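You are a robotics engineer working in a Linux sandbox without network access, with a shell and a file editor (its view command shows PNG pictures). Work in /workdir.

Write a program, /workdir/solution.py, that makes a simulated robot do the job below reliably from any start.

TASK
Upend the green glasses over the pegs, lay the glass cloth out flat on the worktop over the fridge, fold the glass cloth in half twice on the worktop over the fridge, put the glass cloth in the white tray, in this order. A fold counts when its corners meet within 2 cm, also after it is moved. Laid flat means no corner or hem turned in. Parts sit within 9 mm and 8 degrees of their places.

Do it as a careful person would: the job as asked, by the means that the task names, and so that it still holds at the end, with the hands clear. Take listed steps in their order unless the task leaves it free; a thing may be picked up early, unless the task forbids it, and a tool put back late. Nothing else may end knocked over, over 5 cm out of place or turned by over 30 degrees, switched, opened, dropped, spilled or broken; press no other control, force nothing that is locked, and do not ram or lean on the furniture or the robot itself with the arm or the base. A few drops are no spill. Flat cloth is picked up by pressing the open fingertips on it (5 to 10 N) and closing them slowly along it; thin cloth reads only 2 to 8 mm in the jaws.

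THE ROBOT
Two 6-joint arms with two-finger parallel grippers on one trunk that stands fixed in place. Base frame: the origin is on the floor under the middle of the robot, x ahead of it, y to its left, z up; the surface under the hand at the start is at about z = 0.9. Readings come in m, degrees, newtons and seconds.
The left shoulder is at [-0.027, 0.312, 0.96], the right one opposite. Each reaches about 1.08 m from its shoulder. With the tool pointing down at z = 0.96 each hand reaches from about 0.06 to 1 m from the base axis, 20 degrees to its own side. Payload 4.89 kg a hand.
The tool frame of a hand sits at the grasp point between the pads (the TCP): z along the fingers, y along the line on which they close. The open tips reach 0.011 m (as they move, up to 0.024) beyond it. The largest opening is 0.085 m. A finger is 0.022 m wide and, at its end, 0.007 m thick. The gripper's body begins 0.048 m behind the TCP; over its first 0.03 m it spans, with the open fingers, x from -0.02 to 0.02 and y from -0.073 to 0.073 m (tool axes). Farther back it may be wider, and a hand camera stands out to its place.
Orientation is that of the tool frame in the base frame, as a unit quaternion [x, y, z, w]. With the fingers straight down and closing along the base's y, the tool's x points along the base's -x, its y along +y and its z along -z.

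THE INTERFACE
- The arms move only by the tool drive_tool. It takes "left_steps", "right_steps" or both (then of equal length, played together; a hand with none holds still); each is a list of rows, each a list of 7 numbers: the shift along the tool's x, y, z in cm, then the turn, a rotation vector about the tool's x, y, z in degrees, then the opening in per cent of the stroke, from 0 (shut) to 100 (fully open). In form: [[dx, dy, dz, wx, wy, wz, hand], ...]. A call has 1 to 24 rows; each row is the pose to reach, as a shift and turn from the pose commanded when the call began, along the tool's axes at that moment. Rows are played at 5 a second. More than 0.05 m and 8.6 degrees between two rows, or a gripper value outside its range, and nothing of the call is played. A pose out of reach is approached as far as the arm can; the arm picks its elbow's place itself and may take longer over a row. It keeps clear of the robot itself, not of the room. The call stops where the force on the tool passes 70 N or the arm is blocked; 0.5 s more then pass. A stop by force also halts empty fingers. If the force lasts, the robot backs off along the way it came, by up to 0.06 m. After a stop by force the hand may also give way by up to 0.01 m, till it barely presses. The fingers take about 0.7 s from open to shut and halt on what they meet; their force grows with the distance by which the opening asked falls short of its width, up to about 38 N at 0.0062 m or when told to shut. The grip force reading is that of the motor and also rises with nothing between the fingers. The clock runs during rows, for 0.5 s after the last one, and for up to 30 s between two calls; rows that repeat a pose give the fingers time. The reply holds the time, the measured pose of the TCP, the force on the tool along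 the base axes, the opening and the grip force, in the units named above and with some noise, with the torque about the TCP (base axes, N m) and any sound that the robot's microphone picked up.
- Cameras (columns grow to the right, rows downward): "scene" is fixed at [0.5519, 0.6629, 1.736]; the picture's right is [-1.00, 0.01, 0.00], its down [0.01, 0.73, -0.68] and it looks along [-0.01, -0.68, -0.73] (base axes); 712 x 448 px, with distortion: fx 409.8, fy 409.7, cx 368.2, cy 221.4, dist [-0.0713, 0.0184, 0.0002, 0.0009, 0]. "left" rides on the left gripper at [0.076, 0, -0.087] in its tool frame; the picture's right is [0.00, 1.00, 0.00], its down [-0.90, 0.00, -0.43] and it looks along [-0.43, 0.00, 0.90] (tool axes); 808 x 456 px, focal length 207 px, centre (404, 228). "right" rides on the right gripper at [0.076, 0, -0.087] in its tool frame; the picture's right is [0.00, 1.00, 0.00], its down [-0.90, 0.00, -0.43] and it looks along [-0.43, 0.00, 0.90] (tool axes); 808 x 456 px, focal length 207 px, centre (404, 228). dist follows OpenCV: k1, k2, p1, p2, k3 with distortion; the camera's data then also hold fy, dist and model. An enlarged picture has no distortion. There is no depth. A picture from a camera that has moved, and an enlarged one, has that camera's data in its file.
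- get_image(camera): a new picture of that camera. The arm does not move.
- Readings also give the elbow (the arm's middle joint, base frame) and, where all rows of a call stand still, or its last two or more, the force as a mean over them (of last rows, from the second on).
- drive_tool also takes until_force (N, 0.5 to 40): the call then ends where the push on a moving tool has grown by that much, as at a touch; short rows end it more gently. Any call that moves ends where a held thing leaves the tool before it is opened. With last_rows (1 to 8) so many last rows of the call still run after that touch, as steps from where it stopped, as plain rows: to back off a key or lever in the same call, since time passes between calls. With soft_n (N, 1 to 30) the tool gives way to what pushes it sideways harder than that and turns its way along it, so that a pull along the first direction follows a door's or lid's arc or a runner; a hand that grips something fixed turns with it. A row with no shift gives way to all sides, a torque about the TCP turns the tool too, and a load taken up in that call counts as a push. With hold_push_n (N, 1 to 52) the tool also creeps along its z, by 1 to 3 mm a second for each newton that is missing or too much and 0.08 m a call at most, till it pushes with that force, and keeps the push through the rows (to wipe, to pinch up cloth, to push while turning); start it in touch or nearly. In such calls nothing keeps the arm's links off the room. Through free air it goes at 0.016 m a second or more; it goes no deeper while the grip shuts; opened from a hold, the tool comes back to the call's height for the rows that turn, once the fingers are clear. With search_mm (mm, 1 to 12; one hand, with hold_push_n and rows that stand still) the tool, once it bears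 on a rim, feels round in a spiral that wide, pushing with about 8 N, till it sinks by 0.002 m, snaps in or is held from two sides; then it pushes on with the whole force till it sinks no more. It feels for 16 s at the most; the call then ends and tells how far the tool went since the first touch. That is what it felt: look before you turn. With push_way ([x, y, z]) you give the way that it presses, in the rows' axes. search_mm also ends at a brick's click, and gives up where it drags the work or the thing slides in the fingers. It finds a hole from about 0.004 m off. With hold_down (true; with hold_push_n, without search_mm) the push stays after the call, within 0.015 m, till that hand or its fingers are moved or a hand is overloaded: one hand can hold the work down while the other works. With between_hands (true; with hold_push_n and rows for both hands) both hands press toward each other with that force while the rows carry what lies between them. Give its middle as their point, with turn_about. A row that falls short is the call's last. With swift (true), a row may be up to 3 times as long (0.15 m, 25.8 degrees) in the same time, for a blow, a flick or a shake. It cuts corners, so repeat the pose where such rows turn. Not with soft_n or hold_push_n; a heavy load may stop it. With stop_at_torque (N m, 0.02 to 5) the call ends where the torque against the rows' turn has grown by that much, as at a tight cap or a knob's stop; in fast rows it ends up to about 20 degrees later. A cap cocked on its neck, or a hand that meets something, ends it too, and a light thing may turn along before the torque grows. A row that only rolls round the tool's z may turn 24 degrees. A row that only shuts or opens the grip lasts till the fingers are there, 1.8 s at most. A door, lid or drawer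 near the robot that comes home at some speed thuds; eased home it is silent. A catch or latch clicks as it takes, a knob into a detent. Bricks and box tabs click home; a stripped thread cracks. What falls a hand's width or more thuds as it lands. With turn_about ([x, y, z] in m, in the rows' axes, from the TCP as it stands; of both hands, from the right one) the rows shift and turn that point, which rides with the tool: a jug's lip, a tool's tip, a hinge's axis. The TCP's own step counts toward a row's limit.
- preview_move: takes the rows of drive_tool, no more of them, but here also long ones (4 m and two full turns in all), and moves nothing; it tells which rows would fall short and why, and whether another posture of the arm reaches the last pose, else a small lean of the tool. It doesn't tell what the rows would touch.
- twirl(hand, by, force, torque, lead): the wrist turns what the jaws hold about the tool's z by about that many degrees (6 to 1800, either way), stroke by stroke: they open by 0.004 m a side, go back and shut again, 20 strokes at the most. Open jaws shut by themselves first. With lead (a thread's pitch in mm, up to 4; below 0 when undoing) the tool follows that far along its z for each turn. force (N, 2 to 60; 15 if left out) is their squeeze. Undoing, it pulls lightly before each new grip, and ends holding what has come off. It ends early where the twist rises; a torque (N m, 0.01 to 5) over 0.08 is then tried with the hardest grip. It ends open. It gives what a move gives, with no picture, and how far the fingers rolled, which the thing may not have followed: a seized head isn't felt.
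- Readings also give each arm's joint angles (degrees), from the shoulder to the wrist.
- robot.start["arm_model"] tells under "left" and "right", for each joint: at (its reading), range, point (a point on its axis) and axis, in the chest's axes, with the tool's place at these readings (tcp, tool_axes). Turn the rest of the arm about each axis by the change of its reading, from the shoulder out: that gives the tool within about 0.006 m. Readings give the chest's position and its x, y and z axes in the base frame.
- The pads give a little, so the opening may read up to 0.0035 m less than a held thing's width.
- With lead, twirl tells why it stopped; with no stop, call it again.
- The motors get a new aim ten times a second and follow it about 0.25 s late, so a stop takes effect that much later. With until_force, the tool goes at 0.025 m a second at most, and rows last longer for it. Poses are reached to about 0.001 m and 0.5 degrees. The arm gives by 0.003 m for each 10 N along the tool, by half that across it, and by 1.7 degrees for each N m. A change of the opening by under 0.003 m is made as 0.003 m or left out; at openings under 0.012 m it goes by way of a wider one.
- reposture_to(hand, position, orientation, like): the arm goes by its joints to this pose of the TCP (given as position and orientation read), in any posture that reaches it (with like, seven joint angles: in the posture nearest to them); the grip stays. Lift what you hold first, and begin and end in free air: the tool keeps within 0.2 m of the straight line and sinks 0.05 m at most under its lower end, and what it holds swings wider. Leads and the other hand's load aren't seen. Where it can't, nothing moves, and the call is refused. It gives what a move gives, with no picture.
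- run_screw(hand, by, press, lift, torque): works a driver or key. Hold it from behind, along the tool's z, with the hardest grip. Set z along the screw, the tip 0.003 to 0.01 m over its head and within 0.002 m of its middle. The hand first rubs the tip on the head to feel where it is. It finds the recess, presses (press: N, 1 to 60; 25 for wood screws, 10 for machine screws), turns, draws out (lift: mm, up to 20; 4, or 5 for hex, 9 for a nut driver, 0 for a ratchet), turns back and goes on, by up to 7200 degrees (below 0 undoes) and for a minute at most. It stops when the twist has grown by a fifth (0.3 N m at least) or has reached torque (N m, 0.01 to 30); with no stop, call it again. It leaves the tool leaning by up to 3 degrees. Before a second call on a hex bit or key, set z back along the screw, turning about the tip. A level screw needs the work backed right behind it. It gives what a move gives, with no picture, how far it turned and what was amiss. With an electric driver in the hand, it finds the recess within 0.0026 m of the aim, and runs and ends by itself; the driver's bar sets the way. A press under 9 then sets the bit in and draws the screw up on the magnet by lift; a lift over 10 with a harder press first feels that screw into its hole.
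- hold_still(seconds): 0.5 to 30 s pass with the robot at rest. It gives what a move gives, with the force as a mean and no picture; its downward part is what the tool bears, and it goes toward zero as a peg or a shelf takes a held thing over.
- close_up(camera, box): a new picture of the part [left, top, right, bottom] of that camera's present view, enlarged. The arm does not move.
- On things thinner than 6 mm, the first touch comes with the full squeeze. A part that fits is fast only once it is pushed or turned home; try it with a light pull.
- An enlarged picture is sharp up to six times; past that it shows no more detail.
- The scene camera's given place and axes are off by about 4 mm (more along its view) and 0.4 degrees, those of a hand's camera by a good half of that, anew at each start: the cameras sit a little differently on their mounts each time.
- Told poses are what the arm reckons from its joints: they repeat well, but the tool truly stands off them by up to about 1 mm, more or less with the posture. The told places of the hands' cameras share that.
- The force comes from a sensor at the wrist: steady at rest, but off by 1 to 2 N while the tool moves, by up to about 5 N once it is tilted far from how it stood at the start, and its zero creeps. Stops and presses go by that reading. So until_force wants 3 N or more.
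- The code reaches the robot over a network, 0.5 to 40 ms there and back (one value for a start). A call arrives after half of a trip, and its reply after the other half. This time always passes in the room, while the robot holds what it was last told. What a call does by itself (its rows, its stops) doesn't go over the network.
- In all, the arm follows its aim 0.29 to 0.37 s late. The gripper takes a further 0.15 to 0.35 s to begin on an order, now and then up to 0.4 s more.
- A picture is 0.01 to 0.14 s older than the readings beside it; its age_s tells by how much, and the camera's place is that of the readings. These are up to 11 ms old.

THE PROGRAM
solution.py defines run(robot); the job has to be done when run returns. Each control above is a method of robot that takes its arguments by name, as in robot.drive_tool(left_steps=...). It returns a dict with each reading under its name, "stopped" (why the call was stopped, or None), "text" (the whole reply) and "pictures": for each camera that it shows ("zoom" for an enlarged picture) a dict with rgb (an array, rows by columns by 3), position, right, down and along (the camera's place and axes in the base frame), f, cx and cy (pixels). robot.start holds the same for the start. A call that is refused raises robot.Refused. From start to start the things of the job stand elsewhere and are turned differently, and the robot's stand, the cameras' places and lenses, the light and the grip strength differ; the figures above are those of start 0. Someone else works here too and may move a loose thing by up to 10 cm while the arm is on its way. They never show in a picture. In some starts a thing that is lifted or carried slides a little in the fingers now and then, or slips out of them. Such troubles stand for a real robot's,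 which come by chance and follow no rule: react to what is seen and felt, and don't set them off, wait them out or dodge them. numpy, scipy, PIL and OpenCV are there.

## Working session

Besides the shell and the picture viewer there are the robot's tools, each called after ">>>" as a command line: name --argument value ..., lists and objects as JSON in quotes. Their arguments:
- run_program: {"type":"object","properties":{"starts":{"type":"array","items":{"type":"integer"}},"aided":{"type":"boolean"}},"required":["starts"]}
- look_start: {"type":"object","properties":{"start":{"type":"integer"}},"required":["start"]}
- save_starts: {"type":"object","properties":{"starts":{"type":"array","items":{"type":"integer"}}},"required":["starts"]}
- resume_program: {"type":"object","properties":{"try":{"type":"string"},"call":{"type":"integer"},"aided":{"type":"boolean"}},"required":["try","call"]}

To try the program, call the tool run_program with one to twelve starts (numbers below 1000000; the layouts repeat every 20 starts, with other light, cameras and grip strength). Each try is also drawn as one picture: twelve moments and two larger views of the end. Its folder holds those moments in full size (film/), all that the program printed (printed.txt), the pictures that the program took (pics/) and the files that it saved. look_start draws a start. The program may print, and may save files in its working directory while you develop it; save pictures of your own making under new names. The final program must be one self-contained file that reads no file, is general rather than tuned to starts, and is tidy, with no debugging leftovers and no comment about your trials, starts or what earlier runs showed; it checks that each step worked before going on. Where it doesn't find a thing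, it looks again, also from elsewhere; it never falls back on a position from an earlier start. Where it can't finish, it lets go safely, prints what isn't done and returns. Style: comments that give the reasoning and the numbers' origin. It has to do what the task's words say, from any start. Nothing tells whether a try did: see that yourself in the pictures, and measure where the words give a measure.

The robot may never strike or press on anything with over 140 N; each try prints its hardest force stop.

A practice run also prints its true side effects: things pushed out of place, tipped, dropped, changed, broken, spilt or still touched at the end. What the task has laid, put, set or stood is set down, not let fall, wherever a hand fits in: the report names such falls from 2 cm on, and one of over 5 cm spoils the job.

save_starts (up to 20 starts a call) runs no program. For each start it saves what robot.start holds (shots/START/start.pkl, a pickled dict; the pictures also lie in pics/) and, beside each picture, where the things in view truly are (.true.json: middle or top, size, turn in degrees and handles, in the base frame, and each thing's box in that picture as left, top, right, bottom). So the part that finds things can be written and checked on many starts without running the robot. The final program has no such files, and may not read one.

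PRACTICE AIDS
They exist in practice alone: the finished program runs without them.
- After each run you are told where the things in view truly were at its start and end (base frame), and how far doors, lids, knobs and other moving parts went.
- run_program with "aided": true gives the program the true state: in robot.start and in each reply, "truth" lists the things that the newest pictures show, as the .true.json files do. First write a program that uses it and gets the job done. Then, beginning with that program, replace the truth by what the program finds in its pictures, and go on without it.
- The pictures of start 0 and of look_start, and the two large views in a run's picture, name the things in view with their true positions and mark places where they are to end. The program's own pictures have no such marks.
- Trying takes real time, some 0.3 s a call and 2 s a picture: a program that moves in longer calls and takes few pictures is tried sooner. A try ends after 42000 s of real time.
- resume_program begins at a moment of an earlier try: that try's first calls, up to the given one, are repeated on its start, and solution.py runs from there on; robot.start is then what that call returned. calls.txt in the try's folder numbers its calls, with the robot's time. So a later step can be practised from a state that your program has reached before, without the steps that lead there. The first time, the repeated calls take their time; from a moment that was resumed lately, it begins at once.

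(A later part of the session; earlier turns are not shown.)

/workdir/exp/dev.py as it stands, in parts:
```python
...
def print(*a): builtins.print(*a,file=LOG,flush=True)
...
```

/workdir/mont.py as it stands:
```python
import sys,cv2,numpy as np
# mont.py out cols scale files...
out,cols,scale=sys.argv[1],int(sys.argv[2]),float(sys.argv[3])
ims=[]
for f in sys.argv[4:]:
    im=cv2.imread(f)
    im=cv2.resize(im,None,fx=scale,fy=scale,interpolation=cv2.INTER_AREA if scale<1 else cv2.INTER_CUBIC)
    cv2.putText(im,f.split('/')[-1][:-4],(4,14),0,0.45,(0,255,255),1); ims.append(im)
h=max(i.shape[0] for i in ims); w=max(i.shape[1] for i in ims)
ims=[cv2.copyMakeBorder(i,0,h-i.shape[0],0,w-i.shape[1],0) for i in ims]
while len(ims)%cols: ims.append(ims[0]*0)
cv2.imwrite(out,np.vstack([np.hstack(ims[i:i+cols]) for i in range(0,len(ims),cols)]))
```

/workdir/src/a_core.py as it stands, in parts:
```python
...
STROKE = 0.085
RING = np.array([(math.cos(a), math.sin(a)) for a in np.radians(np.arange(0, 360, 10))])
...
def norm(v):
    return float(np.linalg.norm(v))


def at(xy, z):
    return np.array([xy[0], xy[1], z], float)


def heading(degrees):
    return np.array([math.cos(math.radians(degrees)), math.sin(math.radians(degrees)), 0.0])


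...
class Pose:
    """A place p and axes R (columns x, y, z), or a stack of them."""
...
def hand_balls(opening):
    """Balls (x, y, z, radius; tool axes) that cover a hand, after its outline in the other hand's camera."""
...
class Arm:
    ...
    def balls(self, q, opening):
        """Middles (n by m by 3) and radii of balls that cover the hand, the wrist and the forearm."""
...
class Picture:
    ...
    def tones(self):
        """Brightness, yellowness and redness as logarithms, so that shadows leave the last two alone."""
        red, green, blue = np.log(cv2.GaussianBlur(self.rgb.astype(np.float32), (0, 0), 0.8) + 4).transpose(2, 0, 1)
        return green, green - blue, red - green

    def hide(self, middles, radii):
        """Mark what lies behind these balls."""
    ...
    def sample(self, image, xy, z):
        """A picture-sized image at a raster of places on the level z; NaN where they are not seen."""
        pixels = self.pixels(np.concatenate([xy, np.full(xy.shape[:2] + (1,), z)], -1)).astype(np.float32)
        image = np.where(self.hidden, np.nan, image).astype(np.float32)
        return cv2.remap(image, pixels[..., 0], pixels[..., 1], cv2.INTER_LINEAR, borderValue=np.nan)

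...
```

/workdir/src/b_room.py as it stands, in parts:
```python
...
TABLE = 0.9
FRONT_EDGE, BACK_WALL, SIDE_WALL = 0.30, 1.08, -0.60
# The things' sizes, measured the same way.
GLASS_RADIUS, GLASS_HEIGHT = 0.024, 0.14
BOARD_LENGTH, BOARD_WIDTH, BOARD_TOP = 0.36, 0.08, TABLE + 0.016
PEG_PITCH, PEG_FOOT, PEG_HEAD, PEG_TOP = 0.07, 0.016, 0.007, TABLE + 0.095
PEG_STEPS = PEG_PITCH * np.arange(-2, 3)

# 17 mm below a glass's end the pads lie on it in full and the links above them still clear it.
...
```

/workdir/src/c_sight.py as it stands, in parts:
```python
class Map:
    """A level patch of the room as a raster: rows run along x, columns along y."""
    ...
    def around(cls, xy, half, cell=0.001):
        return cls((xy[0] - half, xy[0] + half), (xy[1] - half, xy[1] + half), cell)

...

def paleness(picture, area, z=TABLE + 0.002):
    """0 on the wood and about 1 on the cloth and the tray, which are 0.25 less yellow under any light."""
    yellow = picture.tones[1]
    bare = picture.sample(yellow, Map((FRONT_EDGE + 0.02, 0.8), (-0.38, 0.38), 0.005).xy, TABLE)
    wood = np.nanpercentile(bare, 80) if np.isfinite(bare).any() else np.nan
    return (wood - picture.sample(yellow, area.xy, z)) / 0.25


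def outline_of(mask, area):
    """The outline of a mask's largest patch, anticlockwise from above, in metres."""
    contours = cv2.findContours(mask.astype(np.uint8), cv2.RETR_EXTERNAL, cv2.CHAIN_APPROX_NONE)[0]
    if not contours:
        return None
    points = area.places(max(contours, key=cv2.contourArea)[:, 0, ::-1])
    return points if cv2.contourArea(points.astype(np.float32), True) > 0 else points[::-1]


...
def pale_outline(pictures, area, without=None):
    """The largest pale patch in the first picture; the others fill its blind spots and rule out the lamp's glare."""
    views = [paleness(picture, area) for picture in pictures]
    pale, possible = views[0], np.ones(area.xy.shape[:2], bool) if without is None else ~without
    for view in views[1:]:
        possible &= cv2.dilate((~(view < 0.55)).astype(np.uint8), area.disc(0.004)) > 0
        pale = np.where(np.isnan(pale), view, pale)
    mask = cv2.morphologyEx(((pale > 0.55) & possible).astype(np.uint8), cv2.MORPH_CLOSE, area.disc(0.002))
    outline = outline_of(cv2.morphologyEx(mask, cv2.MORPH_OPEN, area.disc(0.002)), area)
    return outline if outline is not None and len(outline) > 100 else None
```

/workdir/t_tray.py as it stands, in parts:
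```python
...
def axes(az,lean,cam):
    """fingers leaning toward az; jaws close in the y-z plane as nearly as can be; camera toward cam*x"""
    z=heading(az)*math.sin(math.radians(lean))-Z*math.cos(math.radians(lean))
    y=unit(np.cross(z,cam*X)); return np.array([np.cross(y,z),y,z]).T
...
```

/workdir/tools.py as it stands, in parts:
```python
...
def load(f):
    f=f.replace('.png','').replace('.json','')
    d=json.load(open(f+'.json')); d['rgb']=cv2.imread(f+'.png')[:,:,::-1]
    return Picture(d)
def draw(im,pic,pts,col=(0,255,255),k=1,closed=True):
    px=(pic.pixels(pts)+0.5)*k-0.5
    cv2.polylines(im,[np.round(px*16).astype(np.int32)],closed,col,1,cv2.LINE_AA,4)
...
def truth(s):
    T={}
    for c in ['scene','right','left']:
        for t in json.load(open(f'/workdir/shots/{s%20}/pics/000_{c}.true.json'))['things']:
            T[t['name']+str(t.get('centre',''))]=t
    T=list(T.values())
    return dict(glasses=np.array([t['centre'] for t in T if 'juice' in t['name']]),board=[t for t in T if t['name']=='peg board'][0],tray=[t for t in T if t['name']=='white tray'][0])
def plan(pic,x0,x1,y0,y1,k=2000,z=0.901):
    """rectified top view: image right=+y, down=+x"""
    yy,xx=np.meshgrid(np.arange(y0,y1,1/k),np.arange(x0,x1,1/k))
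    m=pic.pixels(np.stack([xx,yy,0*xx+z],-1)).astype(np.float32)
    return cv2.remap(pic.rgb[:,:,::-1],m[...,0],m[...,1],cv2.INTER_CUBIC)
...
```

```bash
cd /workdir && for s in 5 7 11; do echo == $s; cat runs/035_start$s/log.txt; done; for s in 6 9; do echo == $s; head -24 runs/035_start$s/log.txt; done; python3 mont.py v/m.png 3 0.7 $(for s in 5 7 11; do ls runs/035_start$s/pics/*.png | tail -1; ls runs/035_start$s/film/11*; ls runs/035_start$s/film/10*; done)
```

```text
== 5
6 survey w 74 0
8 survey w 74 0
glass (666,-118) [0.083 0.    0.   ] peg 2 [0.064 0.    0.   ]
11 hover w 74 74 (-1,1,229) tilt 0
12 hover w 74 74 (-0,0,120) tilt 0
24 met w 74 46 (0,-0,54) tilt 38
35 rolled w 46 74 (0,0,1) tilt 142
45 retaken w 75 46 (-0,1,54) tilt 142
49 over peg w 75 46 (0,0,54) tilt 179
   seat (1,-1,1) [0.5 0.5 1.3] True
61 survey w 75 0
filled [2]
== 7
7 survey w 74 0
8 survey w 74 0
glass (657,-84) [0.095 0.    0.   ] peg 4 [  0.03 -50.    25.  ]
12 hover w 74 75 (-1,1,228) tilt 0
13 hover w 74 75 (-0,1,119) tilt 0
25 met w 74 47 (0,1,53) tilt 38
36 rolled w 46 74 (-3,1,-0) tilt 142
47 retaken w 74 46 (25,1,52) tilt 142
52 over peg w 74 46 (24,1,51) tilt 179
   seat (2,0,5) [0.3 0.4 0.7] True
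64 survey w 74 0
filled [4]
== 11
6 survey w 74 0
8 survey w 74 0
glass (730,-499) [  0.036 -40.     43.   ] peg 4 [  0.034 -60.     25.   ]
11 hover w 74 74 (155,-0,167) tilt 0
12 hover w 74 74 (82,-0,88) tilt 0
25 met w 74 46 (37,1,39) tilt 38
37 rolled w 46 74 (-0,0,-1) tilt 142
47 retaken w 74 46 (23,0,48) tilt 142
51 over peg w 74 46 (22,0,48) tilt 180
   seat (1,-0,-0) [0.6 0.9 1.6] True
64 survey w 74 0
filled [4]
== 6
6 survey w 74 0
8 survey w 74 0
glass (738,-340) [ 0.034 40.     0.   ] peg 4 [ 0.04  0.   15.  ]
11 hover w 74 75 (1,0,229) tilt 0
12 hover w 74 75 (1,-0,120) tilt 0
25 met w 74 46 (1,1,53) tilt 38
37 rolled w 46 74 (-2,-1,1) tilt 142
48 retaken w 74 46 (12,1,55) tilt 142
52 over peg w 74 46 (11,1,54) tilt 179
   seat (0,0,3) [0.1 0.2 1.2] True
64 survey w 74 0
glass (707,-425) [  0.032 -20.     15.   ] peg 0 [ 0.102  0.    25.   ]
66 hover w 74 74 (60,0,222) tilt 0
67 hover w 74 74 (31,-0,116) tilt 0
80 met w 74 46 (29,1,64) tilt 40
92 rolled w 46 74 (16,-1,1) tilt 141
103 retaken w 74 45 (13,1,36) tilt 142
106 over peg w 74 45 (13,1,35) tilt 179
   seat (-1,1,-15) [-0.9  0.4  0.7] True
120 survey w 74 0
glass (742,-530) [  0.034 -70.     35.   ] peg 2 [ 0.053  0.    15.   ]
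123 hover w 74 74 (131,-1,187) tilt 0
125 hover w 74 74 (68,-1,98) tilt 0
138 met w 74 46 (30,0,43) tilt 37
== 9
5 survey w 74 0
7 survey w 74 0
glass (739,-254) [ 0.035 20.     0.   ] peg 0 [ 0.102  0.    25.   ]
10 hover w 74 75 (-0,0,229) tilt 0
11 hover w 74 75 (-0,-1,120) tilt 0
23 met w 74 46 (4,0,52) tilt 38
34 rolled w 46 74 (2,-0,2) tilt 141
44 retaken w 75 46 (21,0,47) tilt 142
48 over peg w 75 46 (21,-0,47) tilt 179
   seat (-1,0,-1) [ 0.4 -1.7  1.5] True
60 survey w 75 0
glass (716,-438) [  0.036 -80.     15.   ] peg 1 [ 0.03 60.   25.  ]
63 hover w 75 74 (60,0,222) tilt 0
65 hover w 75 74 (32,0,116) tilt 0
78 met w 75 47 (15,-0,51) tilt 38
90 rolled w 46 74 (1,-0,1) tilt 142
101 retaken w 74 46 (20,0,48) tilt 142
105 over peg w 74 46 (20,-0,49) tilt 180
   seat (-1,1,-1) [ 0.8 -1.3  0.7] True
117 survey w 74 0
glass (713,-361) [0.065 0.    0.   ] peg 2 [ 0.031 60.    25.   ]
118 hover w 74 74 (-1,1,230) tilt 0
120 hover w 74 74 (-1,0,121) tilt 0
132 met w 74 47 (-1,0,55) tilt 38
```

View /workdir/v/m.png

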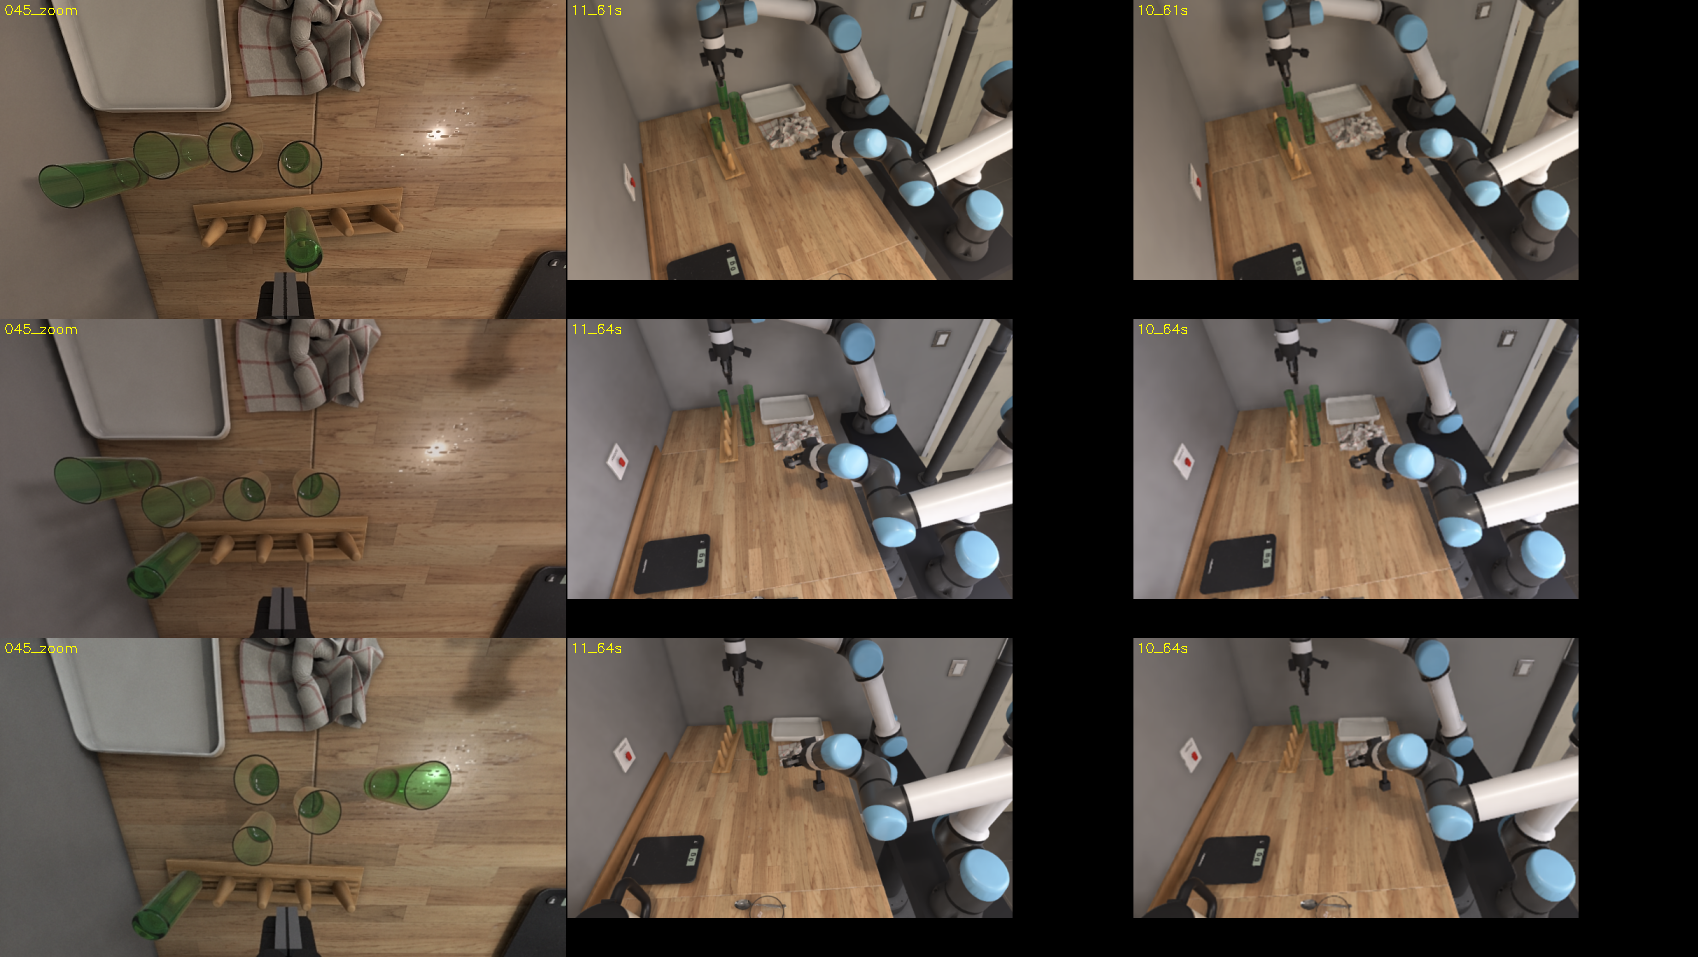

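```bash
cd /workdir && python3 - <<'E'
import json,numpy as np
for s in (6,9):
    last=None
    for l in open(f'runs/035_start{s}/truth.jsonl'):
        d=json.loads(l)
        g=[(t['centre'],t['tilt']) for t in d['things'] if 'juice' in t['name'] and t['centre'][0]<.61 and t['centre'][2]<1.0]
        if g and g!=last: print(s,round(d['t']),d['n'],g); last=g
E
grep -h -E "met|rolled|seat" runs/035_start*/log.txt | awk '/rolled/{print $6}' | tr '\n' ' '; echo; grep -h seat runs/035_start*/log.txt | awk '{print $2}' | tr '\n' ' '; echo; grep -h ^glass runs/035_start*/log.txt | sed 's/\[ */[/g' | awk '{print $3}' | sort | head -4;  grep -h ^glass runs/035_start*/log.txt | sed 's/.*peg . \[ *//' | sort | head -4
```

```text
6 6 survey [([0.573, -0.118, 0.97], 0)]
6 80 met [([0.532, -0.05, 0.924], 90)]
6 92 rolled [([0.529, -0.051, 0.924], 90)]
9 5 survey [([0.566, -0.104, 0.97], 0)]
9 23 met [([0.549, -0.05, 0.924], 90)]
(1,-0,2) (0,0,-0) (2,0,1) (2,-0,1) (1,-0,1) (6,0,2) (-1,-0,1) (-1,0,2) (5,-0,2) (-2,-0,1) (-0,0,-1) (0,0,0) (1,0,1) (-0,1,1) (1,0,-1) (1,0,0) (1,1,1) (1,0,1) (1,-0,0) (-0,0,-1) (1,-0,-1) (1,0,1) (-2,0,-1) (0,-0,2) (-1,0,0) (-0,-0,0) (5,-1,-0) (3,-1,-0) (1,-0,0) (10,-0,0) (0,-1,-0) (0,0,1) (-2,-1,1) (16,-1,1) (-2,-1,1) (1,-1,-0) (-3,1,-0) (2,-0,3) (-3,-0,-1) (-0,-0,0) (-0,-0,-1) (-1,0,0) (2,-0,2) (1,-0,1) (4,-0,1) (0,0,0) 
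(0,-0,-0) (-0,0,2) (-0,-0,-1) (1,-1,-2) (-0,-1,0) (1,0,1) (0,-1,2) (1,0,4) (0,-0,-1) (1,-1,2) (1,-0,-0) (-0,-1,1) (1,1,-1) (-1,-0,2) (-1,-0,2) (0,-0,-0) (1,0,-2) (-0,-1,0) (0,-1,-0) (0,0,-1) (1,-0,0) (1,1,-2) (-0,-1,4) (0,-0,-0) (0,0,2) (-0,-0,1) (-0,-0,-4) (1,-0,3) (-1,-1,-0) (-1,0,-11) (1,-0,3) (1,-1,1) (0,0,3) (-1,1,-15) (-1,1,1) (-0,0,-2) (2,0,5) (1,1,-2) (1,-0,12) (1,-1,1) (-0,-1,2) (-0,-0,1) (-1,0,-1) (-1,1,-1) (-0,-0,-4) (1,-1,1) 
[0.03
[0.03
[0.03
[0.03
0.008 70.    35.   ]
0.016 -50.     43.   ]
0.022 -70.     50.   ]
0.025 -60.     35.   ]
```

```bash
cd /workdir && cat > gl.py <<'E'
from tools import *
def dataset(run,s):
    F=sorted([f for f in glob.glob(f'runs/{run:03d}_start{s}/pics/*.png') if not f.split('/')[-1].startswith('000')],key=lambda f:int(f.split('/')[-1].split('_')[0]))
    D=[json.loads(l) for l in open(f'runs/{run:03d}_start{s}/truth.jsonl')]
    assert len(F)==len(D),(len(F),len(D))
    for f,d in zip(F,D):
        d['f']=f
    return D
def picture(d):
    p=load(d['f']); k='L' if '_left' in d['f'] else 'R'
    h=Pose(d[k][0],d[k][1]); balls=hand_balls(min(STROKE,d[k][2])); p.hide(h.p+balls[:,:3]@h.R.T,balls[:,3]+.003); return p
E
python3 - <<'E'
from gl import *
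rows=[]
A=Map((.66,1.0),(-.6,0),.001)
for s in (1,5,11):
    D=[d for d in dataset(35,s) if d['n']=='survey']
    for d in (D[1],D[-1]):
        p=picture(d); g,y,r=p.tones
        c=plan(p,.66,1.0,-.6,0,1000,.916)[:A.xy.shape[0],:A.xy.shape[1]]
        def show(v,k): 
            m=p.sample(v,A.xy,.916); m=np.nan_to_num((m-np.nanmedian(m))*k+128,nan=0); return cv2.cvtColor(np.clip(m,0,255).astype(np.uint8),8)
        rows.append(np.hstack([c,show(y,500),show(r,800)]))
cv2.imwrite('v/m.png',cv2.resize(np.vstack(rows),None,fx=.75,fy=.75,interpolation=cv2.INTER_AREA))
E
```

```text
(no output)
```

View /workdir/v/m.png

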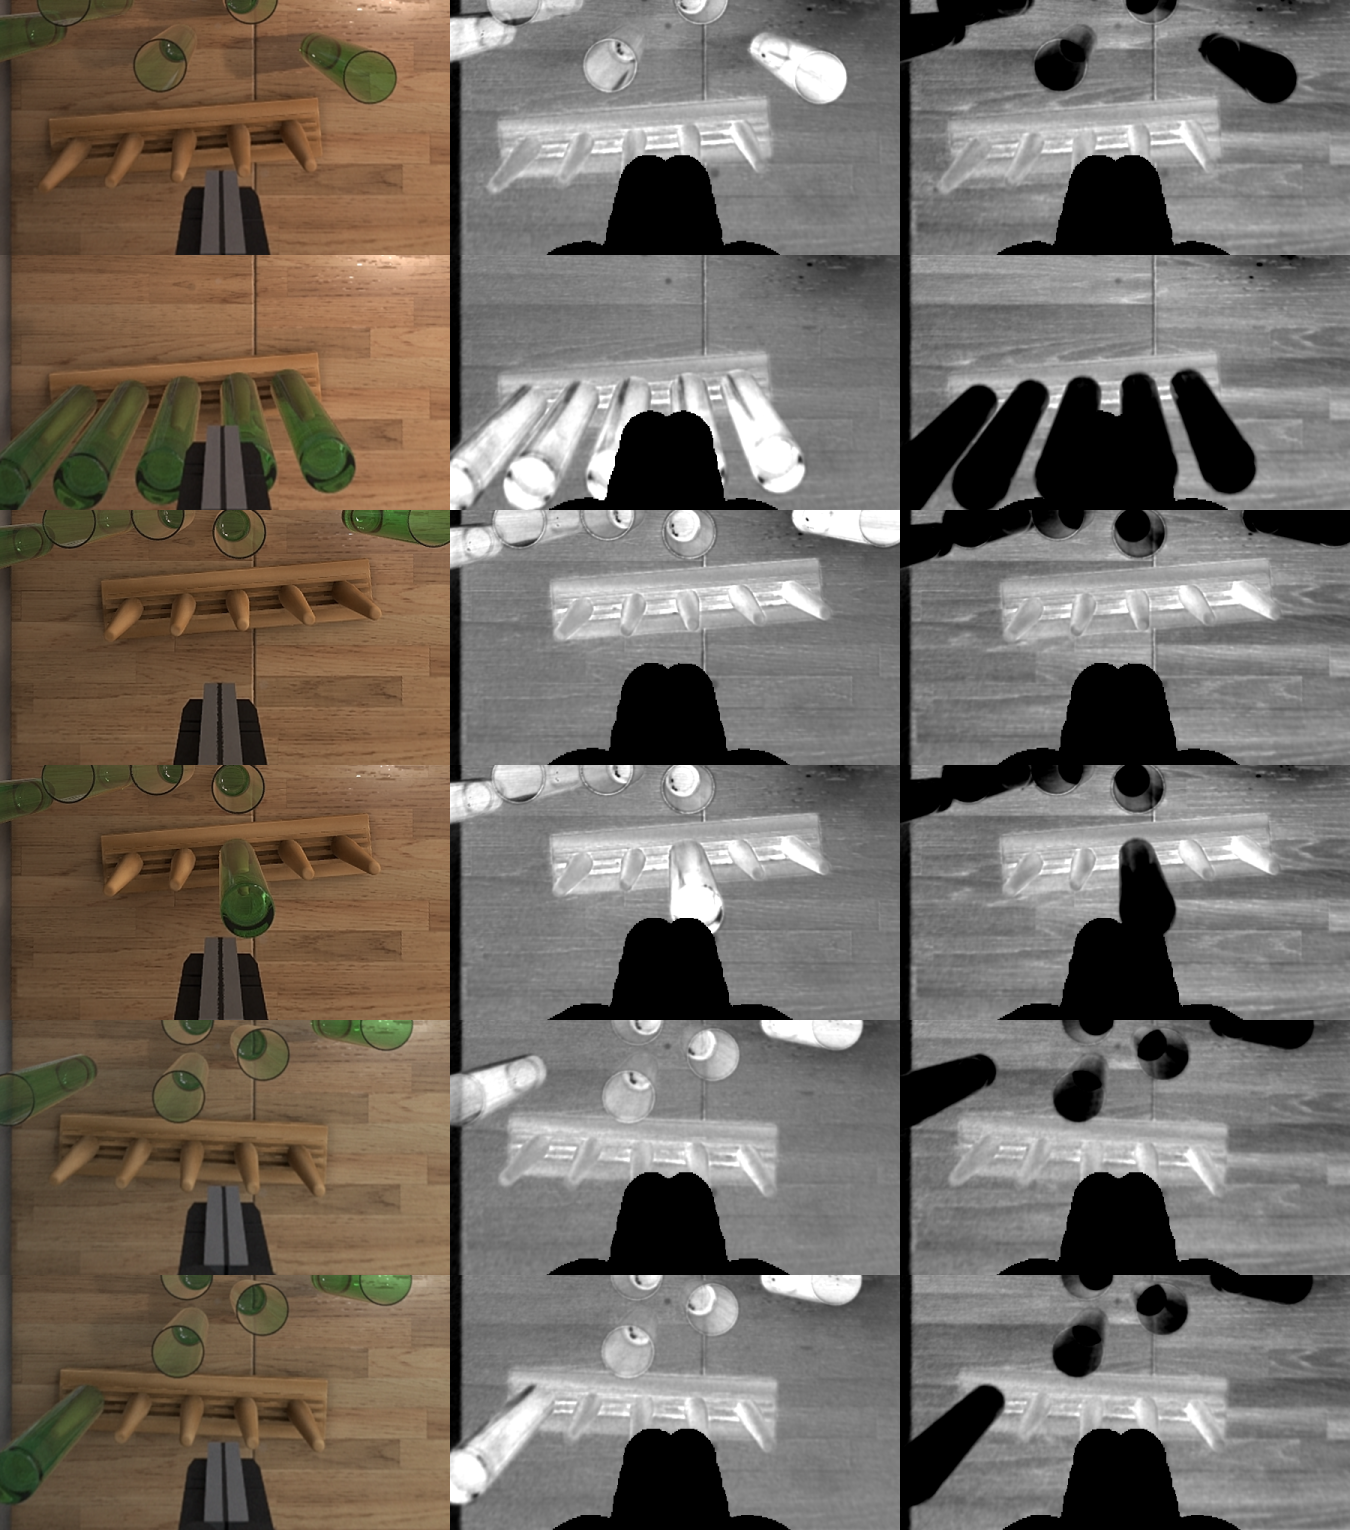

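```bash
cd /workdir && python3 - <<'E'
s=open('src/c_sight.py').read()
old=s[s.index('def paleness'):s.index('def outline_of')]
new='''def against_wood(picture):
    """How much yellower and how much redder than the bare worktop each pixel is, whatever the light's colour."""
    places = Map((FRONT_EDGE + 0.02, 0.98), (-0.56, 0.38), 0.005).xy
    yellow, red = [picture.sample(tone, places, TABLE) for tone in picture.tones[1:]]
    # The wood is the reddest large surface; the cloth may cover more than half of what is seen.
    wood = red >= np.nanpercentile(red, 65) if np.isfinite(red).any() else np.ones(red.shape, bool)
    return picture.tones[1] - np.median(yellow[wood]), picture.tones[2] - np.median(red[wood])


def paleness(picture):
    """0 on the wood and about 1 on the cloth and the tray, which are 0.25 less yellow."""
    return against_wood(picture)[0] / -0.25


def greenness(picture):
    """0 on the wood, the cloth and the wall; 1 where green glass adds 0.2 of yellow over red."""
    yellow, red = against_wood(picture)
    return (yellow - red) / 0.2


class Box:
    """Where a box-shaped thing stands. `size` is its length, its width and the levels of its top and its widest part's foot."""

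    def __init__(self, size, x, y, yaw):
        self.size, self.middle, self.yaw = size, np.array([x, y], float), yaw
        self.axes = np.array([heading(yaw)[:2], heading(yaw + 90)[:2]])

    def covers(self, xy, margin):
        return (np.abs((xy - self.middle) @ self.axes.T) < np.array(self.size[:2]) / 2 + margin).all(-1)

    def peg(self, index):
        return self.middle + PEG_STEPS[index] * self.axes[0]

    def contrast(self, views):
        """The mean step across its outline in the views (picture, image that is 1 on the thing), side by side."""
        steps = []
        for axis, sign in itertools.product((0, 1), (1, -1)):
            out, half = sign * self.axes[axis], self.size[axis] / 2
            edge = self.middle + half * out + np.linspace(-0.42, 0.42, 24)[:, None] * self.size[1 - axis] * self.axes[1 - axis]
            probes = edge + np.array([-0.005, -0.003, -0.001, 0.001, 0.003, 0.005])[:, None, None] * out
            for picture, image in views:
                faces_camera = (picture.p[:2] - self.middle) @ out > half
                seen = picture.sample(image, probes, self.size[3 if faces_camera else 2])
                steps.append(np.nan_to_num(seen[:3].mean(0) - seen[3:].mean(0)).mean())
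        return float(np.mean(steps))


def find_box(views, size, area, yaws, known):
    """The box whose outline stands out best. One that is `known` stays unless another place fits clearly better."""
    with np.errstate(invalid="ignore"):
        layers = np.array([picture.sample(image, area.xy, size[2]) for picture, image in views])
        plan = np.nan_to_num(np.nansum(layers - 0.5, 0) / np.isfinite(layers).sum(0)).astype(np.float32)
    patch, options = Map.around((0, 0), 0.2, area.cell).xy + area.cell / 2, []
    for yaw in yaws:
        inner, outline, outer = [Box(size, 0, 0, yaw).covers(patch, margin) for margin in (-0.016, 0, 0.016)]
        fit = cv2.filter2D(plan, -1, (2.0 * outline - inner - outer).astype(np.float32), borderType=cv2.BORDER_CONSTANT)
        options.append((fit.max(), *area.places(np.unravel_index(fit.argmax(), fit.shape)), yaw))
    start = np.array(max(options)[1:])
    best = optimize.minimize(lambda place: -Box(size, *place).contrast(views), start, method="Nelder-Mead",
                             options={"initial_simplex": start + np.eye(4, 3) * (0.004, 0.004, 1.5), "maxfev": 120})
    found = Box(size, *best.x)
    if known is not None and (-best.fun < max(0.2, 2 * known.contrast(views)) or norm(found.middle - known.middle) < 0.006):
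        return known
    return found if -best.fun > 0.2 else None


def find_board(pictures, known=None):
    """The peg board is 0.09 yellower than the worktop; what lies behind glass tells nothing."""
    views = []
    for picture in pictures:
        yellow, red = against_wood(picture)
        views.append((picture, np.where(red < -0.1, np.nan, np.clip(yellow / 0.09, 0, 1))))
    return find_box(views, BOARD, Map((0.55, 1.06), (-0.6, 0.15), 0.004), range(-130, -49, 4), known)


def find_tray(pictures, known=None):
    views = [(picture, np.clip(paleness(picture), 0, 1)) for picture in pictures]
    return find_box(views, TRAY, Map((FRONT_EDGE, 0.85), (SIDE_WALL, -0.15), 0.004), range(-32, 33, 4), known)


def find_glasses(pictures, board):
    """Where glasses stand upright: their rims are thin dark rings, 0.14 m above something green."""
    area, found = Map((0.4, 0.9), (SIDE_WALL, 0.15)), []
    radius = np.linalg.norm(Map.around((0, 0), 0.0305).xy + 0.0005, axis=-1)
    ring = np.exp(-((radius - RIM_RADIUS) / 0.001) ** 2).astype(np.float32)
    for picture in pictures:
        dark = cv2.morphologyEx(picture.tones[0], cv2.MORPH_BLACKHAT, np.ones((7, 7), np.uint8))
        plan = picture.sample(np.minimum(dark / 0.12, 1), area.xy, TABLE + GLASS_HEIGHT)
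        fit = cv2.filter2D(np.nan_to_num(plan), -1, ring / ring.sum(), borderType=cv2.BORDER_CONSTANT)
        green = greenness(picture)
        for cell in np.argwhere((fit > 0.45) & (fit == ndimage.maximum_filter(fit, 31))):
            xy = area.places(cell)
            foot = picture.sample(green, xy + 0.008 * RING[None], TABLE + 0.015)
            if (foot > 1).mean() > 0.6 and not (board and board.covers(xy, 0.012)):
                found.append((fit[tuple(cell)], xy))
    glasses = []
    for fit, xy in sorted(found, key=lambda item: -item[0]):
        if all(norm(xy - other) > 2 * GLASS_RADIUS - 0.004 for other in glasses):
            glasses.append(xy)
            FITS.append(fit)  # dev
    return glasses
FITS = []  # dev


'''
s=s.replace(old,new)
s=s.replace("views = [paleness(picture, area) for picture in pictures]","views = [picture.sample(paleness(picture), area.xy, TABLE + 0.002) for picture in pictures]")
open('src/c_sight.py','w').write(s)
s=open('src/b_room.py').read()
s=s.replace('''GLASS_RADIUS, GLASS_HEIGHT = 0.024, 0.14
BOARD_LENGTH, BOARD_WIDTH, BOARD_TOP = 0.36, 0.08, TABLE + 0.016
PEG_PITCH, PEG_FOOT, PEG_HEAD, PEG_TOP = 0.07, 0.016, 0.007, TABLE + 0.095
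PEG_STEPS = PEG_PITCH * np.arange(-2, 3)
''','''GLASS_RADIUS, RIM_RADIUS, GLASS_HEIGHT = 0.024, 0.0232, 0.14
BOARD_TOP, PEG_TOP, TRAY_TOP = TABLE + 0.016, TABLE + 0.095, TABLE + 0.03
BOARD, TRAY = (0.36, 0.08, BOARD_TOP, TABLE), (0.265, 0.2, TRAY_TOP, TRAY_TOP)
PEG_STEPS = 0.07 * np.arange(-2, 3)
''')
open('src/b_room.py','w').write(s)
E
cat > t_g.py <<'E'
from gl import *
import time,warnings
run=int(sys.argv[1]); 
for s in map(int,sys.argv[2:]):
    T=truth(s); D=dataset(run,s); t0=time.time()
    tb=Box(BOARD,*T['board']['centre'][:2],T['board']['yaw'])
    P=[picture(d) for d in D[:2]]
    b=find_board(P); tr=find_tray(P[:1]); FITS.clear(); G=find_glasses(P,b)
    eg=[min(norm(g-t[:2]) for g in G) for t in T['glasses']]
    print(s,'board',b and ((b.middle-tb.middle)*1000).round(1),b and round(b.yaw-tb.yaw,1),'tray',tr and ((tr.middle-T['tray']['centre'][:2])*1000).round(1),tr and round(tr.yaw-T['tray']['yaw'],1),'glasses',len(G),(np.array(eg)*1000).round(1),np.round(FITS,2),round(time.time()-t0,1))
    out=[]
    for d in D[2:]:
        p=picture(d)
        if d['n'] in('survey','over peg'):
            n=find_board([p]); k=find_board([p],b)
            out.append(d['n'][0]+('-' if n is None else f"{max(norm(n.peg(j)-tb.peg(j)) for j in (0,4))*1000:.0f}")+('' if k is b else '!'))
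        if d['n']=='survey':
            out[-1]+=f"g{len(find_glasses([p],b))}"
        if d['n']=='hover':
            xy=np.array(d['R'][0][:2]); G=find_glasses([p],b); e=min([norm(g-xy) for g in G]+[.099]); false=sum(min(norm(g-t[:2]) for t in T['glasses'])>.012 for g in G)
            out.append(f"h{e*1000:.0f}"+'F'*false)
    print('    ',*out)
E
python3 t_g.py 35 1 2 3 4 5 6 > /tmp/a 2>&1 & python3 t_g.py 35 7 8 9 10 11 12 > /tmp/b 2>&1; wait; cat /tmp/a /tmp/b
```

```text
1 board [1.1 0.4] 0.3 tray [ 0.5 10.9] 0.0 glasses 7 [3. 1. 1. 1. 2.] [0.93 0.92 0.92 0.85 0.79 0.58 0.46] 0.9
     h46F h3FFF o- s3g4 h99 h2 o- s2g3 h45F h2FF o- s2g2 h2 h1 o- s1g1 h45F h2 o- s2g0
2 board [-2.4  1.5] -0.8 tray [-2.5 13.6] -0.6 glasses 6 [2.  3.2 2.2 2.2 2.8] [0.92 0.91 0.89 0.88 0.75 0.53] 0.8
     h2 h2F o- s5g4 h2 h2 o- s5g3 h2 h2 o- s4g2 h2 h99 o5 s7g1 h99 h2 o- s5g0
3 board [-0.1 -3.2] -0.9 tray [-1.4 10.3] -0.4 glasses 5 [2.2 1.  1.4 1.  1.4] [0.89 0.89 0.85 0.83 0.79] 0.8
     h2 h1 o36 s4g4 h1 h0 o- s5g3 h57F h1F o- s5g2 h99 h1FFF o- s5g1 h51F h0 o- s5g0
4 board [ 0.9 -3. ] 0.7 tray [-1.9  6. ] 0.2 glasses 9 [ 1.4  3.   7.1  6.4 11.2] [0.87 0.86 0.82 0.73 0.63 0.54 0.53 0.52 0.48] 0.9
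     h2FF h2 o5 s1g4 h4 h99 o5 s1g3 h1 h1FF o- s2g2 h2F h4FFF o7 s2g1 h2FF h5FF o8! s2g0
5 board [ 2.4 -0.7] -0.5 tray [ 1.  10.2] 0.2 glasses 5 [3.  1.4 2.2 2.2 2.8] [0.93 0.91 0.91 0.88 0.8 ] 0.8
     h2FF h3 o3 s3g4
6 board [-2.2 -4.5] -0.2 tray [-1.7  6.7] -0.2 glasses 6 [4.5 4.5 4.5 4.1 4.5] [0.94 0.93 0.93 0.93 0.82 0.51] 0.9
     h5F h4F o8 s6g4 h4 h4F o7 s6g2 h4 h4 o6 s6g1 h56FF h4F o8 s6g0
7 board [-1.5 -2.2] -0.1 tray [-1.8  8.8] -0.1 glasses 5 [3.6 2.2 3.2 2.2 3.2] [0.92 0.91 0.89 0.8  0.79] 1.0
     h99F h3 o- s3g6
8 board [ 2.2 -0.2] -0.4 tray [ 1.4 10.4] -0.2 glasses 6 [1.  1.  1.4 1.4 2.8] [0.94 0.93 0.91 0.9  0.78 0.45] 0.9
     h1F h1F o- s3g6 h3 h3 o- s3g5 h2 h5 o- s3g3 h2FF h2F o- s3g1 h2 h2F o- s3g0
9 board [-3.6 -3.2] 0.2 tray [-2.6  9.4] -0.1 glasses 7 [3.6 3.6 3.6 3.6 3.6] [0.92 0.92 0.91 0.89 0.83 0.56 0.53] 0.9
     h5 h4F o- s5g4 h4 h4F o- s5g3 h44F h3 o- s5g1 h5 h3 o5 s5g0
10 board [-0.6 -0. ] 0.1 tray [-0.3 11.7] 0.6 glasses 6 [2.2 2.2 1.4 2.2 1.4] [0.93 0.92 0.92 0.88 0.84 0.48] 0.8
     h3 h2 o- s2g4 h3 h1 o- s1g3 h64F h1F o- s2g2 h99 h2FF o4 s1g1 h99 h2 o12 s2g0
11 board [-0.1  0. ] -0.7 tray [-0.7 11.6] 0.0 glasses 6 [1. 2. 1. 0. 0.] [0.9  0.88 0.85 0.85 0.56 0.51] 0.8
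     h99 h2 o- s3g3
12 board [-5.3  4.2] -0.1 tray [-4.2 13.3] 0.1 glasses 7 [5.  4.2 4.1 4.5 3.6] [0.92 0.89 0.87 0.85 0.78 0.5  0.49] 0.8
     h4FF h3F o- s6g4 h4F h3 o8 s6g3 h4 h5 o4 s6g2 h44F h2 o- s8g1 h99 h6 o- s7g0
```

```bash
cd /workdir && python3 - <<'E'
from gl import *
ims=[]
for s,k in [(1,0),(1,2),(2,7),(3,4),(3,6),(10,8),(4,3),(4,9),(11,0)]:
    d=[d for d in dataset(35,s) if d['n']=='hover'][k]; p=picture(d); im=big(p,1)
    draw(im,p,ring(at(d['R'][0],1.04),.028),(0,255,255)); im[p.hidden]=im[p.hidden]//2+np.uint8([60,0,0])
    ims.append(im[:330,130:680])
cv2.imwrite('v/m.png',np.vstack([np.hstack(ims[i:i+3]) for i in (0,3,6)]))
E
```

```text
(no output)
```

View /workdir/v/m.png

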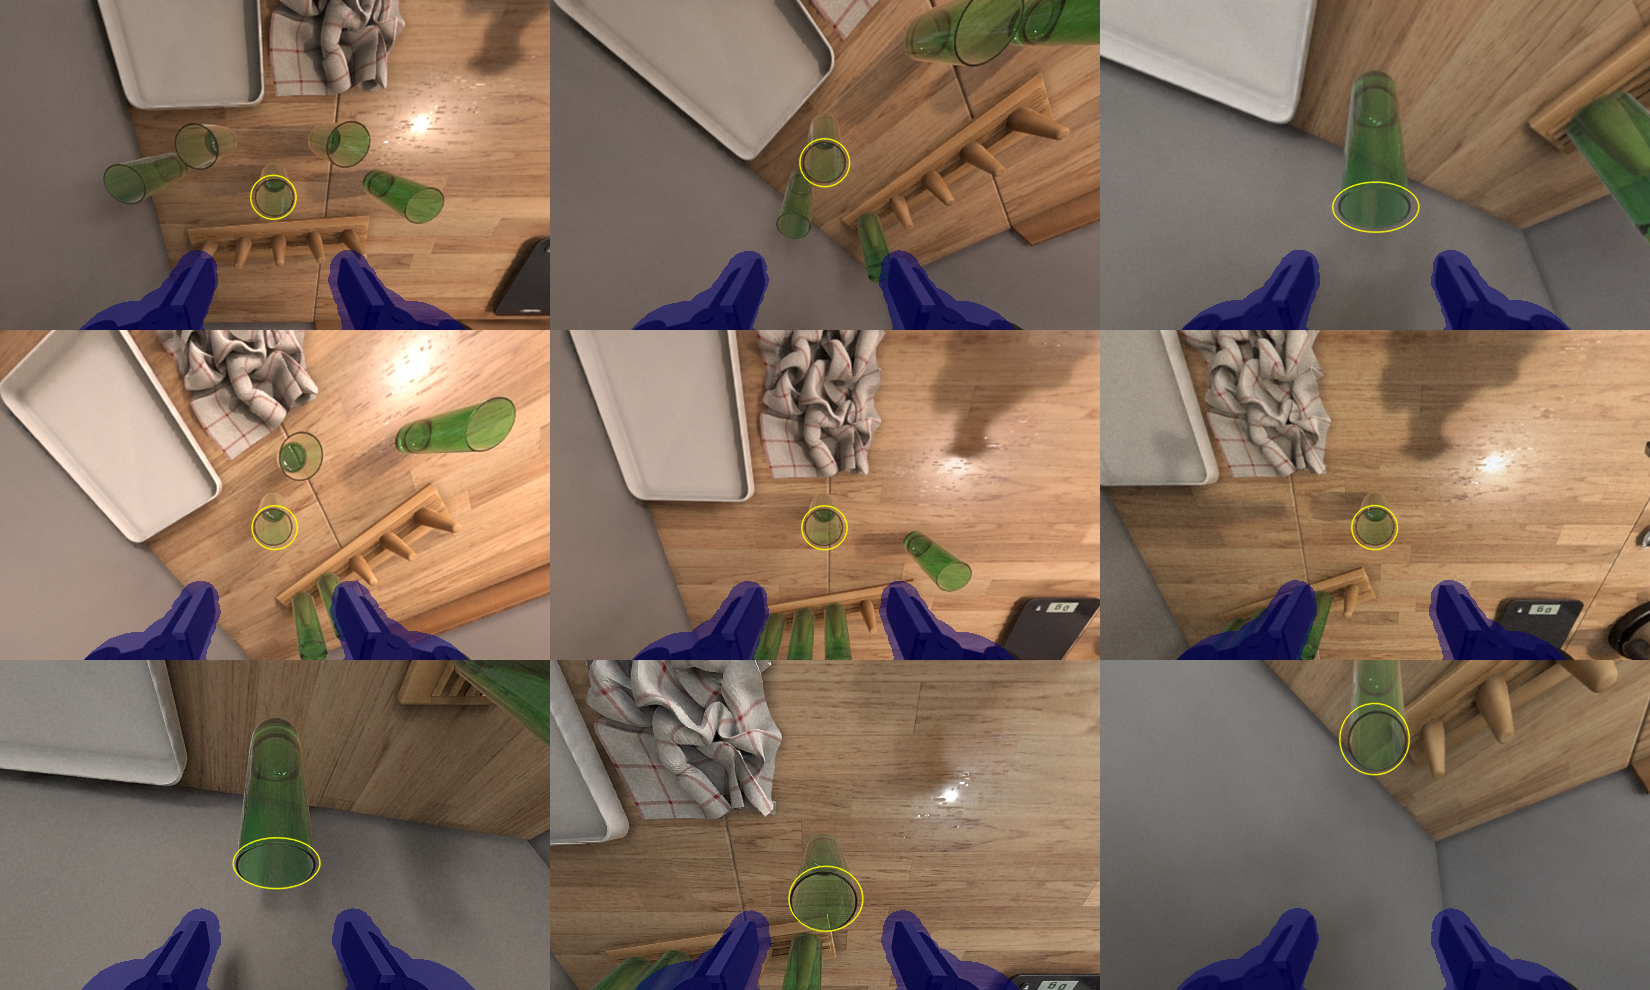

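```bash
cd /workdir && python3 - <<'E'
s=open('src/c_sight.py').read()
old=s[s.index('def find_glasses'):s.index('FITS = []')]
new='''def find_glasses(pictures, board, least=0.4):
    """Where glasses stand upright: their rims are thin dark rings with green inside, 0.14 m over the worktop."""
    area, found = Map((0.4, 0.9), (SIDE_WALL, 0.15)), []
    radius = np.linalg.norm(Map.around((0, 0), 0.0305).xy + 0.0005, axis=-1)

    def mean_over(weights, image):
        plan = np.nan_to_num(picture.sample(image, area.xy, TABLE + GLASS_HEIGHT))
        return cv2.filter2D(plan, -1, (weights / weights.sum()).astype(np.float32), borderType=cv2.BORDER_CONSTANT)

    for picture in pictures:
        dark = np.minimum(cv2.morphologyEx(picture.tones[0], cv2.MORPH_BLACKHAT, np.ones((7, 7), np.uint8)) / 0.12, 1)
        off = np.abs(radius - RIM_RADIUS)
        fit = mean_over(off < 0.001, dark) - mean_over((off > 0.003) & (off < 0.006), dark)
        green = mean_over(radius < RIM_RADIUS, np.clip(greenness(picture), 0, 2))
        for cell in np.argwhere((fit > least) & (green > 0.4) & (fit == ndimage.maximum_filter(fit, 31))):
            if not board.covers(area.places(cell), 0.012):
                found.append((fit[tuple(cell)], area.places(cell)))
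    glasses = []
    for fit, xy in sorted(found, key=lambda item: -item[0]):
        if all(norm(xy - other) > 2 * GLASS_RADIUS - 0.004 for other in glasses):
            glasses.append(xy)
            FITS.append(fit)  # dev
    return glasses
'''
s=s.replace(old,new); open('src/c_sight.py','w').write(s)
s=open('src/b_room.py').read()
s=s.replace("(0.265, 0.2, TRAY_TOP, TRAY_TOP)","(0.265, 0.2, TRAY_TOP, TABLE + 0.007)"); open('src/b_room.py','w').write(s)
E
cat > t_g.py <<'E'
from gl import *
run=int(sys.argv[1]); 
for s in map(int,sys.argv[2:]):
    T=truth(s); D=dataset(run,s)
    P=[picture(d) for d in D[:2]]
    b=find_board(P); tr=find_tray(P[:1]); R={}
    for d in D:
        if d['n'] not in('survey','hover'): continue
        p=picture(d); FITS.clear(); G=find_glasses([p],b,.15)
        k=d['n']+('' if d['n']=='survey' else 'H' if d['R'][0][2]>1.15 else 'L')
        ok=[min(norm(g-t[:2]) for t in T['glasses'])<.012 for g in G]
        R.setdefault(k+'F',[0]).extend(f for f,o in zip(FITS,ok) if not o)
        if k=='survey': R.setdefault(k,[]).extend(f for f,o in zip(FITS,ok) if o)
        else: R.setdefault(k,[]).append(max([f for f,g in zip(FITS,G) if norm(g-d['R'][0][:2])<.012]+[0]))
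    print(s,'tray',((tr.middle-T['tray']['centre'][:2])*1000).round(0),*[f"{k} {np.round(sorted(v)[:3] if k[-1]!='F' else max(v),2)}" for k,v in sorted(R.items())])
E
python3 t_g.py 35 1 2 3 4 5 6 > /tmp/a 2>&1 & python3 t_g.py 35 7 8 9 10 11 12 > /tmp/b 2>&1; wait; cat /tmp/a /tmp/b
```

```text
1 tray [1. 1.] hoverH [0.71 0.72 0.73] hoverHF 0.23999999463558197 hoverL [0.47 0.49 0.59] hoverLF 0.20000000298023224 survey [0.42 0.48 0.49] surveyF 0.28999999165534973
2 tray [-2.  4.] hoverH [0.66 0.67 0.7 ] hoverHF 0.23000000417232513 hoverL [0.37 0.52 0.72] hoverLF 0.3199999928474426 survey [0.35 0.38 0.4 ] surveyF 0.2800000011920929
3 tray [-2.  0.] hoverH [0.69 0.71 0.76] hoverHF 0.20999999344348907 hoverL [0.47 0.5  0.74] hoverLF 0.25999999046325684 survey [0.35 0.41 0.54] surveyF 0.23999999463558197
Traceback (most recent call last):
  File "/workdir/t_g.py", line 15, in <module>
    print(s,'tray',((tr.middle-T['tray']['centre'][:2])*1000).round(0),*[f"{k} {np.round(sorted(v)[:3] if k[-1]!='F' else max(v),2)}" for k,v in sorted(R.items())])
                     ^^^^^^^^^
AttributeError: 'NoneType' object has no attribute 'middle'
7 tray [-2. -1.] hoverH [0.79] hoverHF 0.30000001192092896 hoverL [0.74] hoverLF 0.23000000417232513 survey [0.34 0.44 0.47] surveyF 0.3100000023841858
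8 tray [3. 1.] hoverH [0.68 0.69 0.7 ] hoverHF 0.23999999463558197 hoverL [0.42 0.5  0.62] hoverLF 0.30000001192092896 survey [0.27 0.31 0.33] surveyF 0.25999999046325684
9 tray [-3. 10.] hoverH [0.68 0.7  0.72] hoverHF 0.2199999988079071 hoverL [0.48 0.51 0.63] hoverLF 0.3199999928474426 survey [0.2 0.4 0.4] surveyF 0.25999999046325684
10 tray [0. 2.] hoverH [0.67 0.67 0.69] hoverHF 0.3199999928474426 hoverL [0.36 0.54 0.69] hoverLF 0.25 survey [0.43 0.44 0.55] surveyF 0.23000000417232513
11 tray [-1. 14.] hoverH [0.66] hoverHF 0 hoverL [0.37] hoverLF 0 survey [0.33 0.41 0.56] surveyF 0.23000000417232513
12 tray [-4.  3.] hoverH [0.68 0.71 0.72] hoverHF 0.25999999046325684 hoverL [0.47 0.57 0.63] hoverLF 0.2199999988079071 survey [0.32 0.42 0.48] surveyF 0.27000001072883606
```

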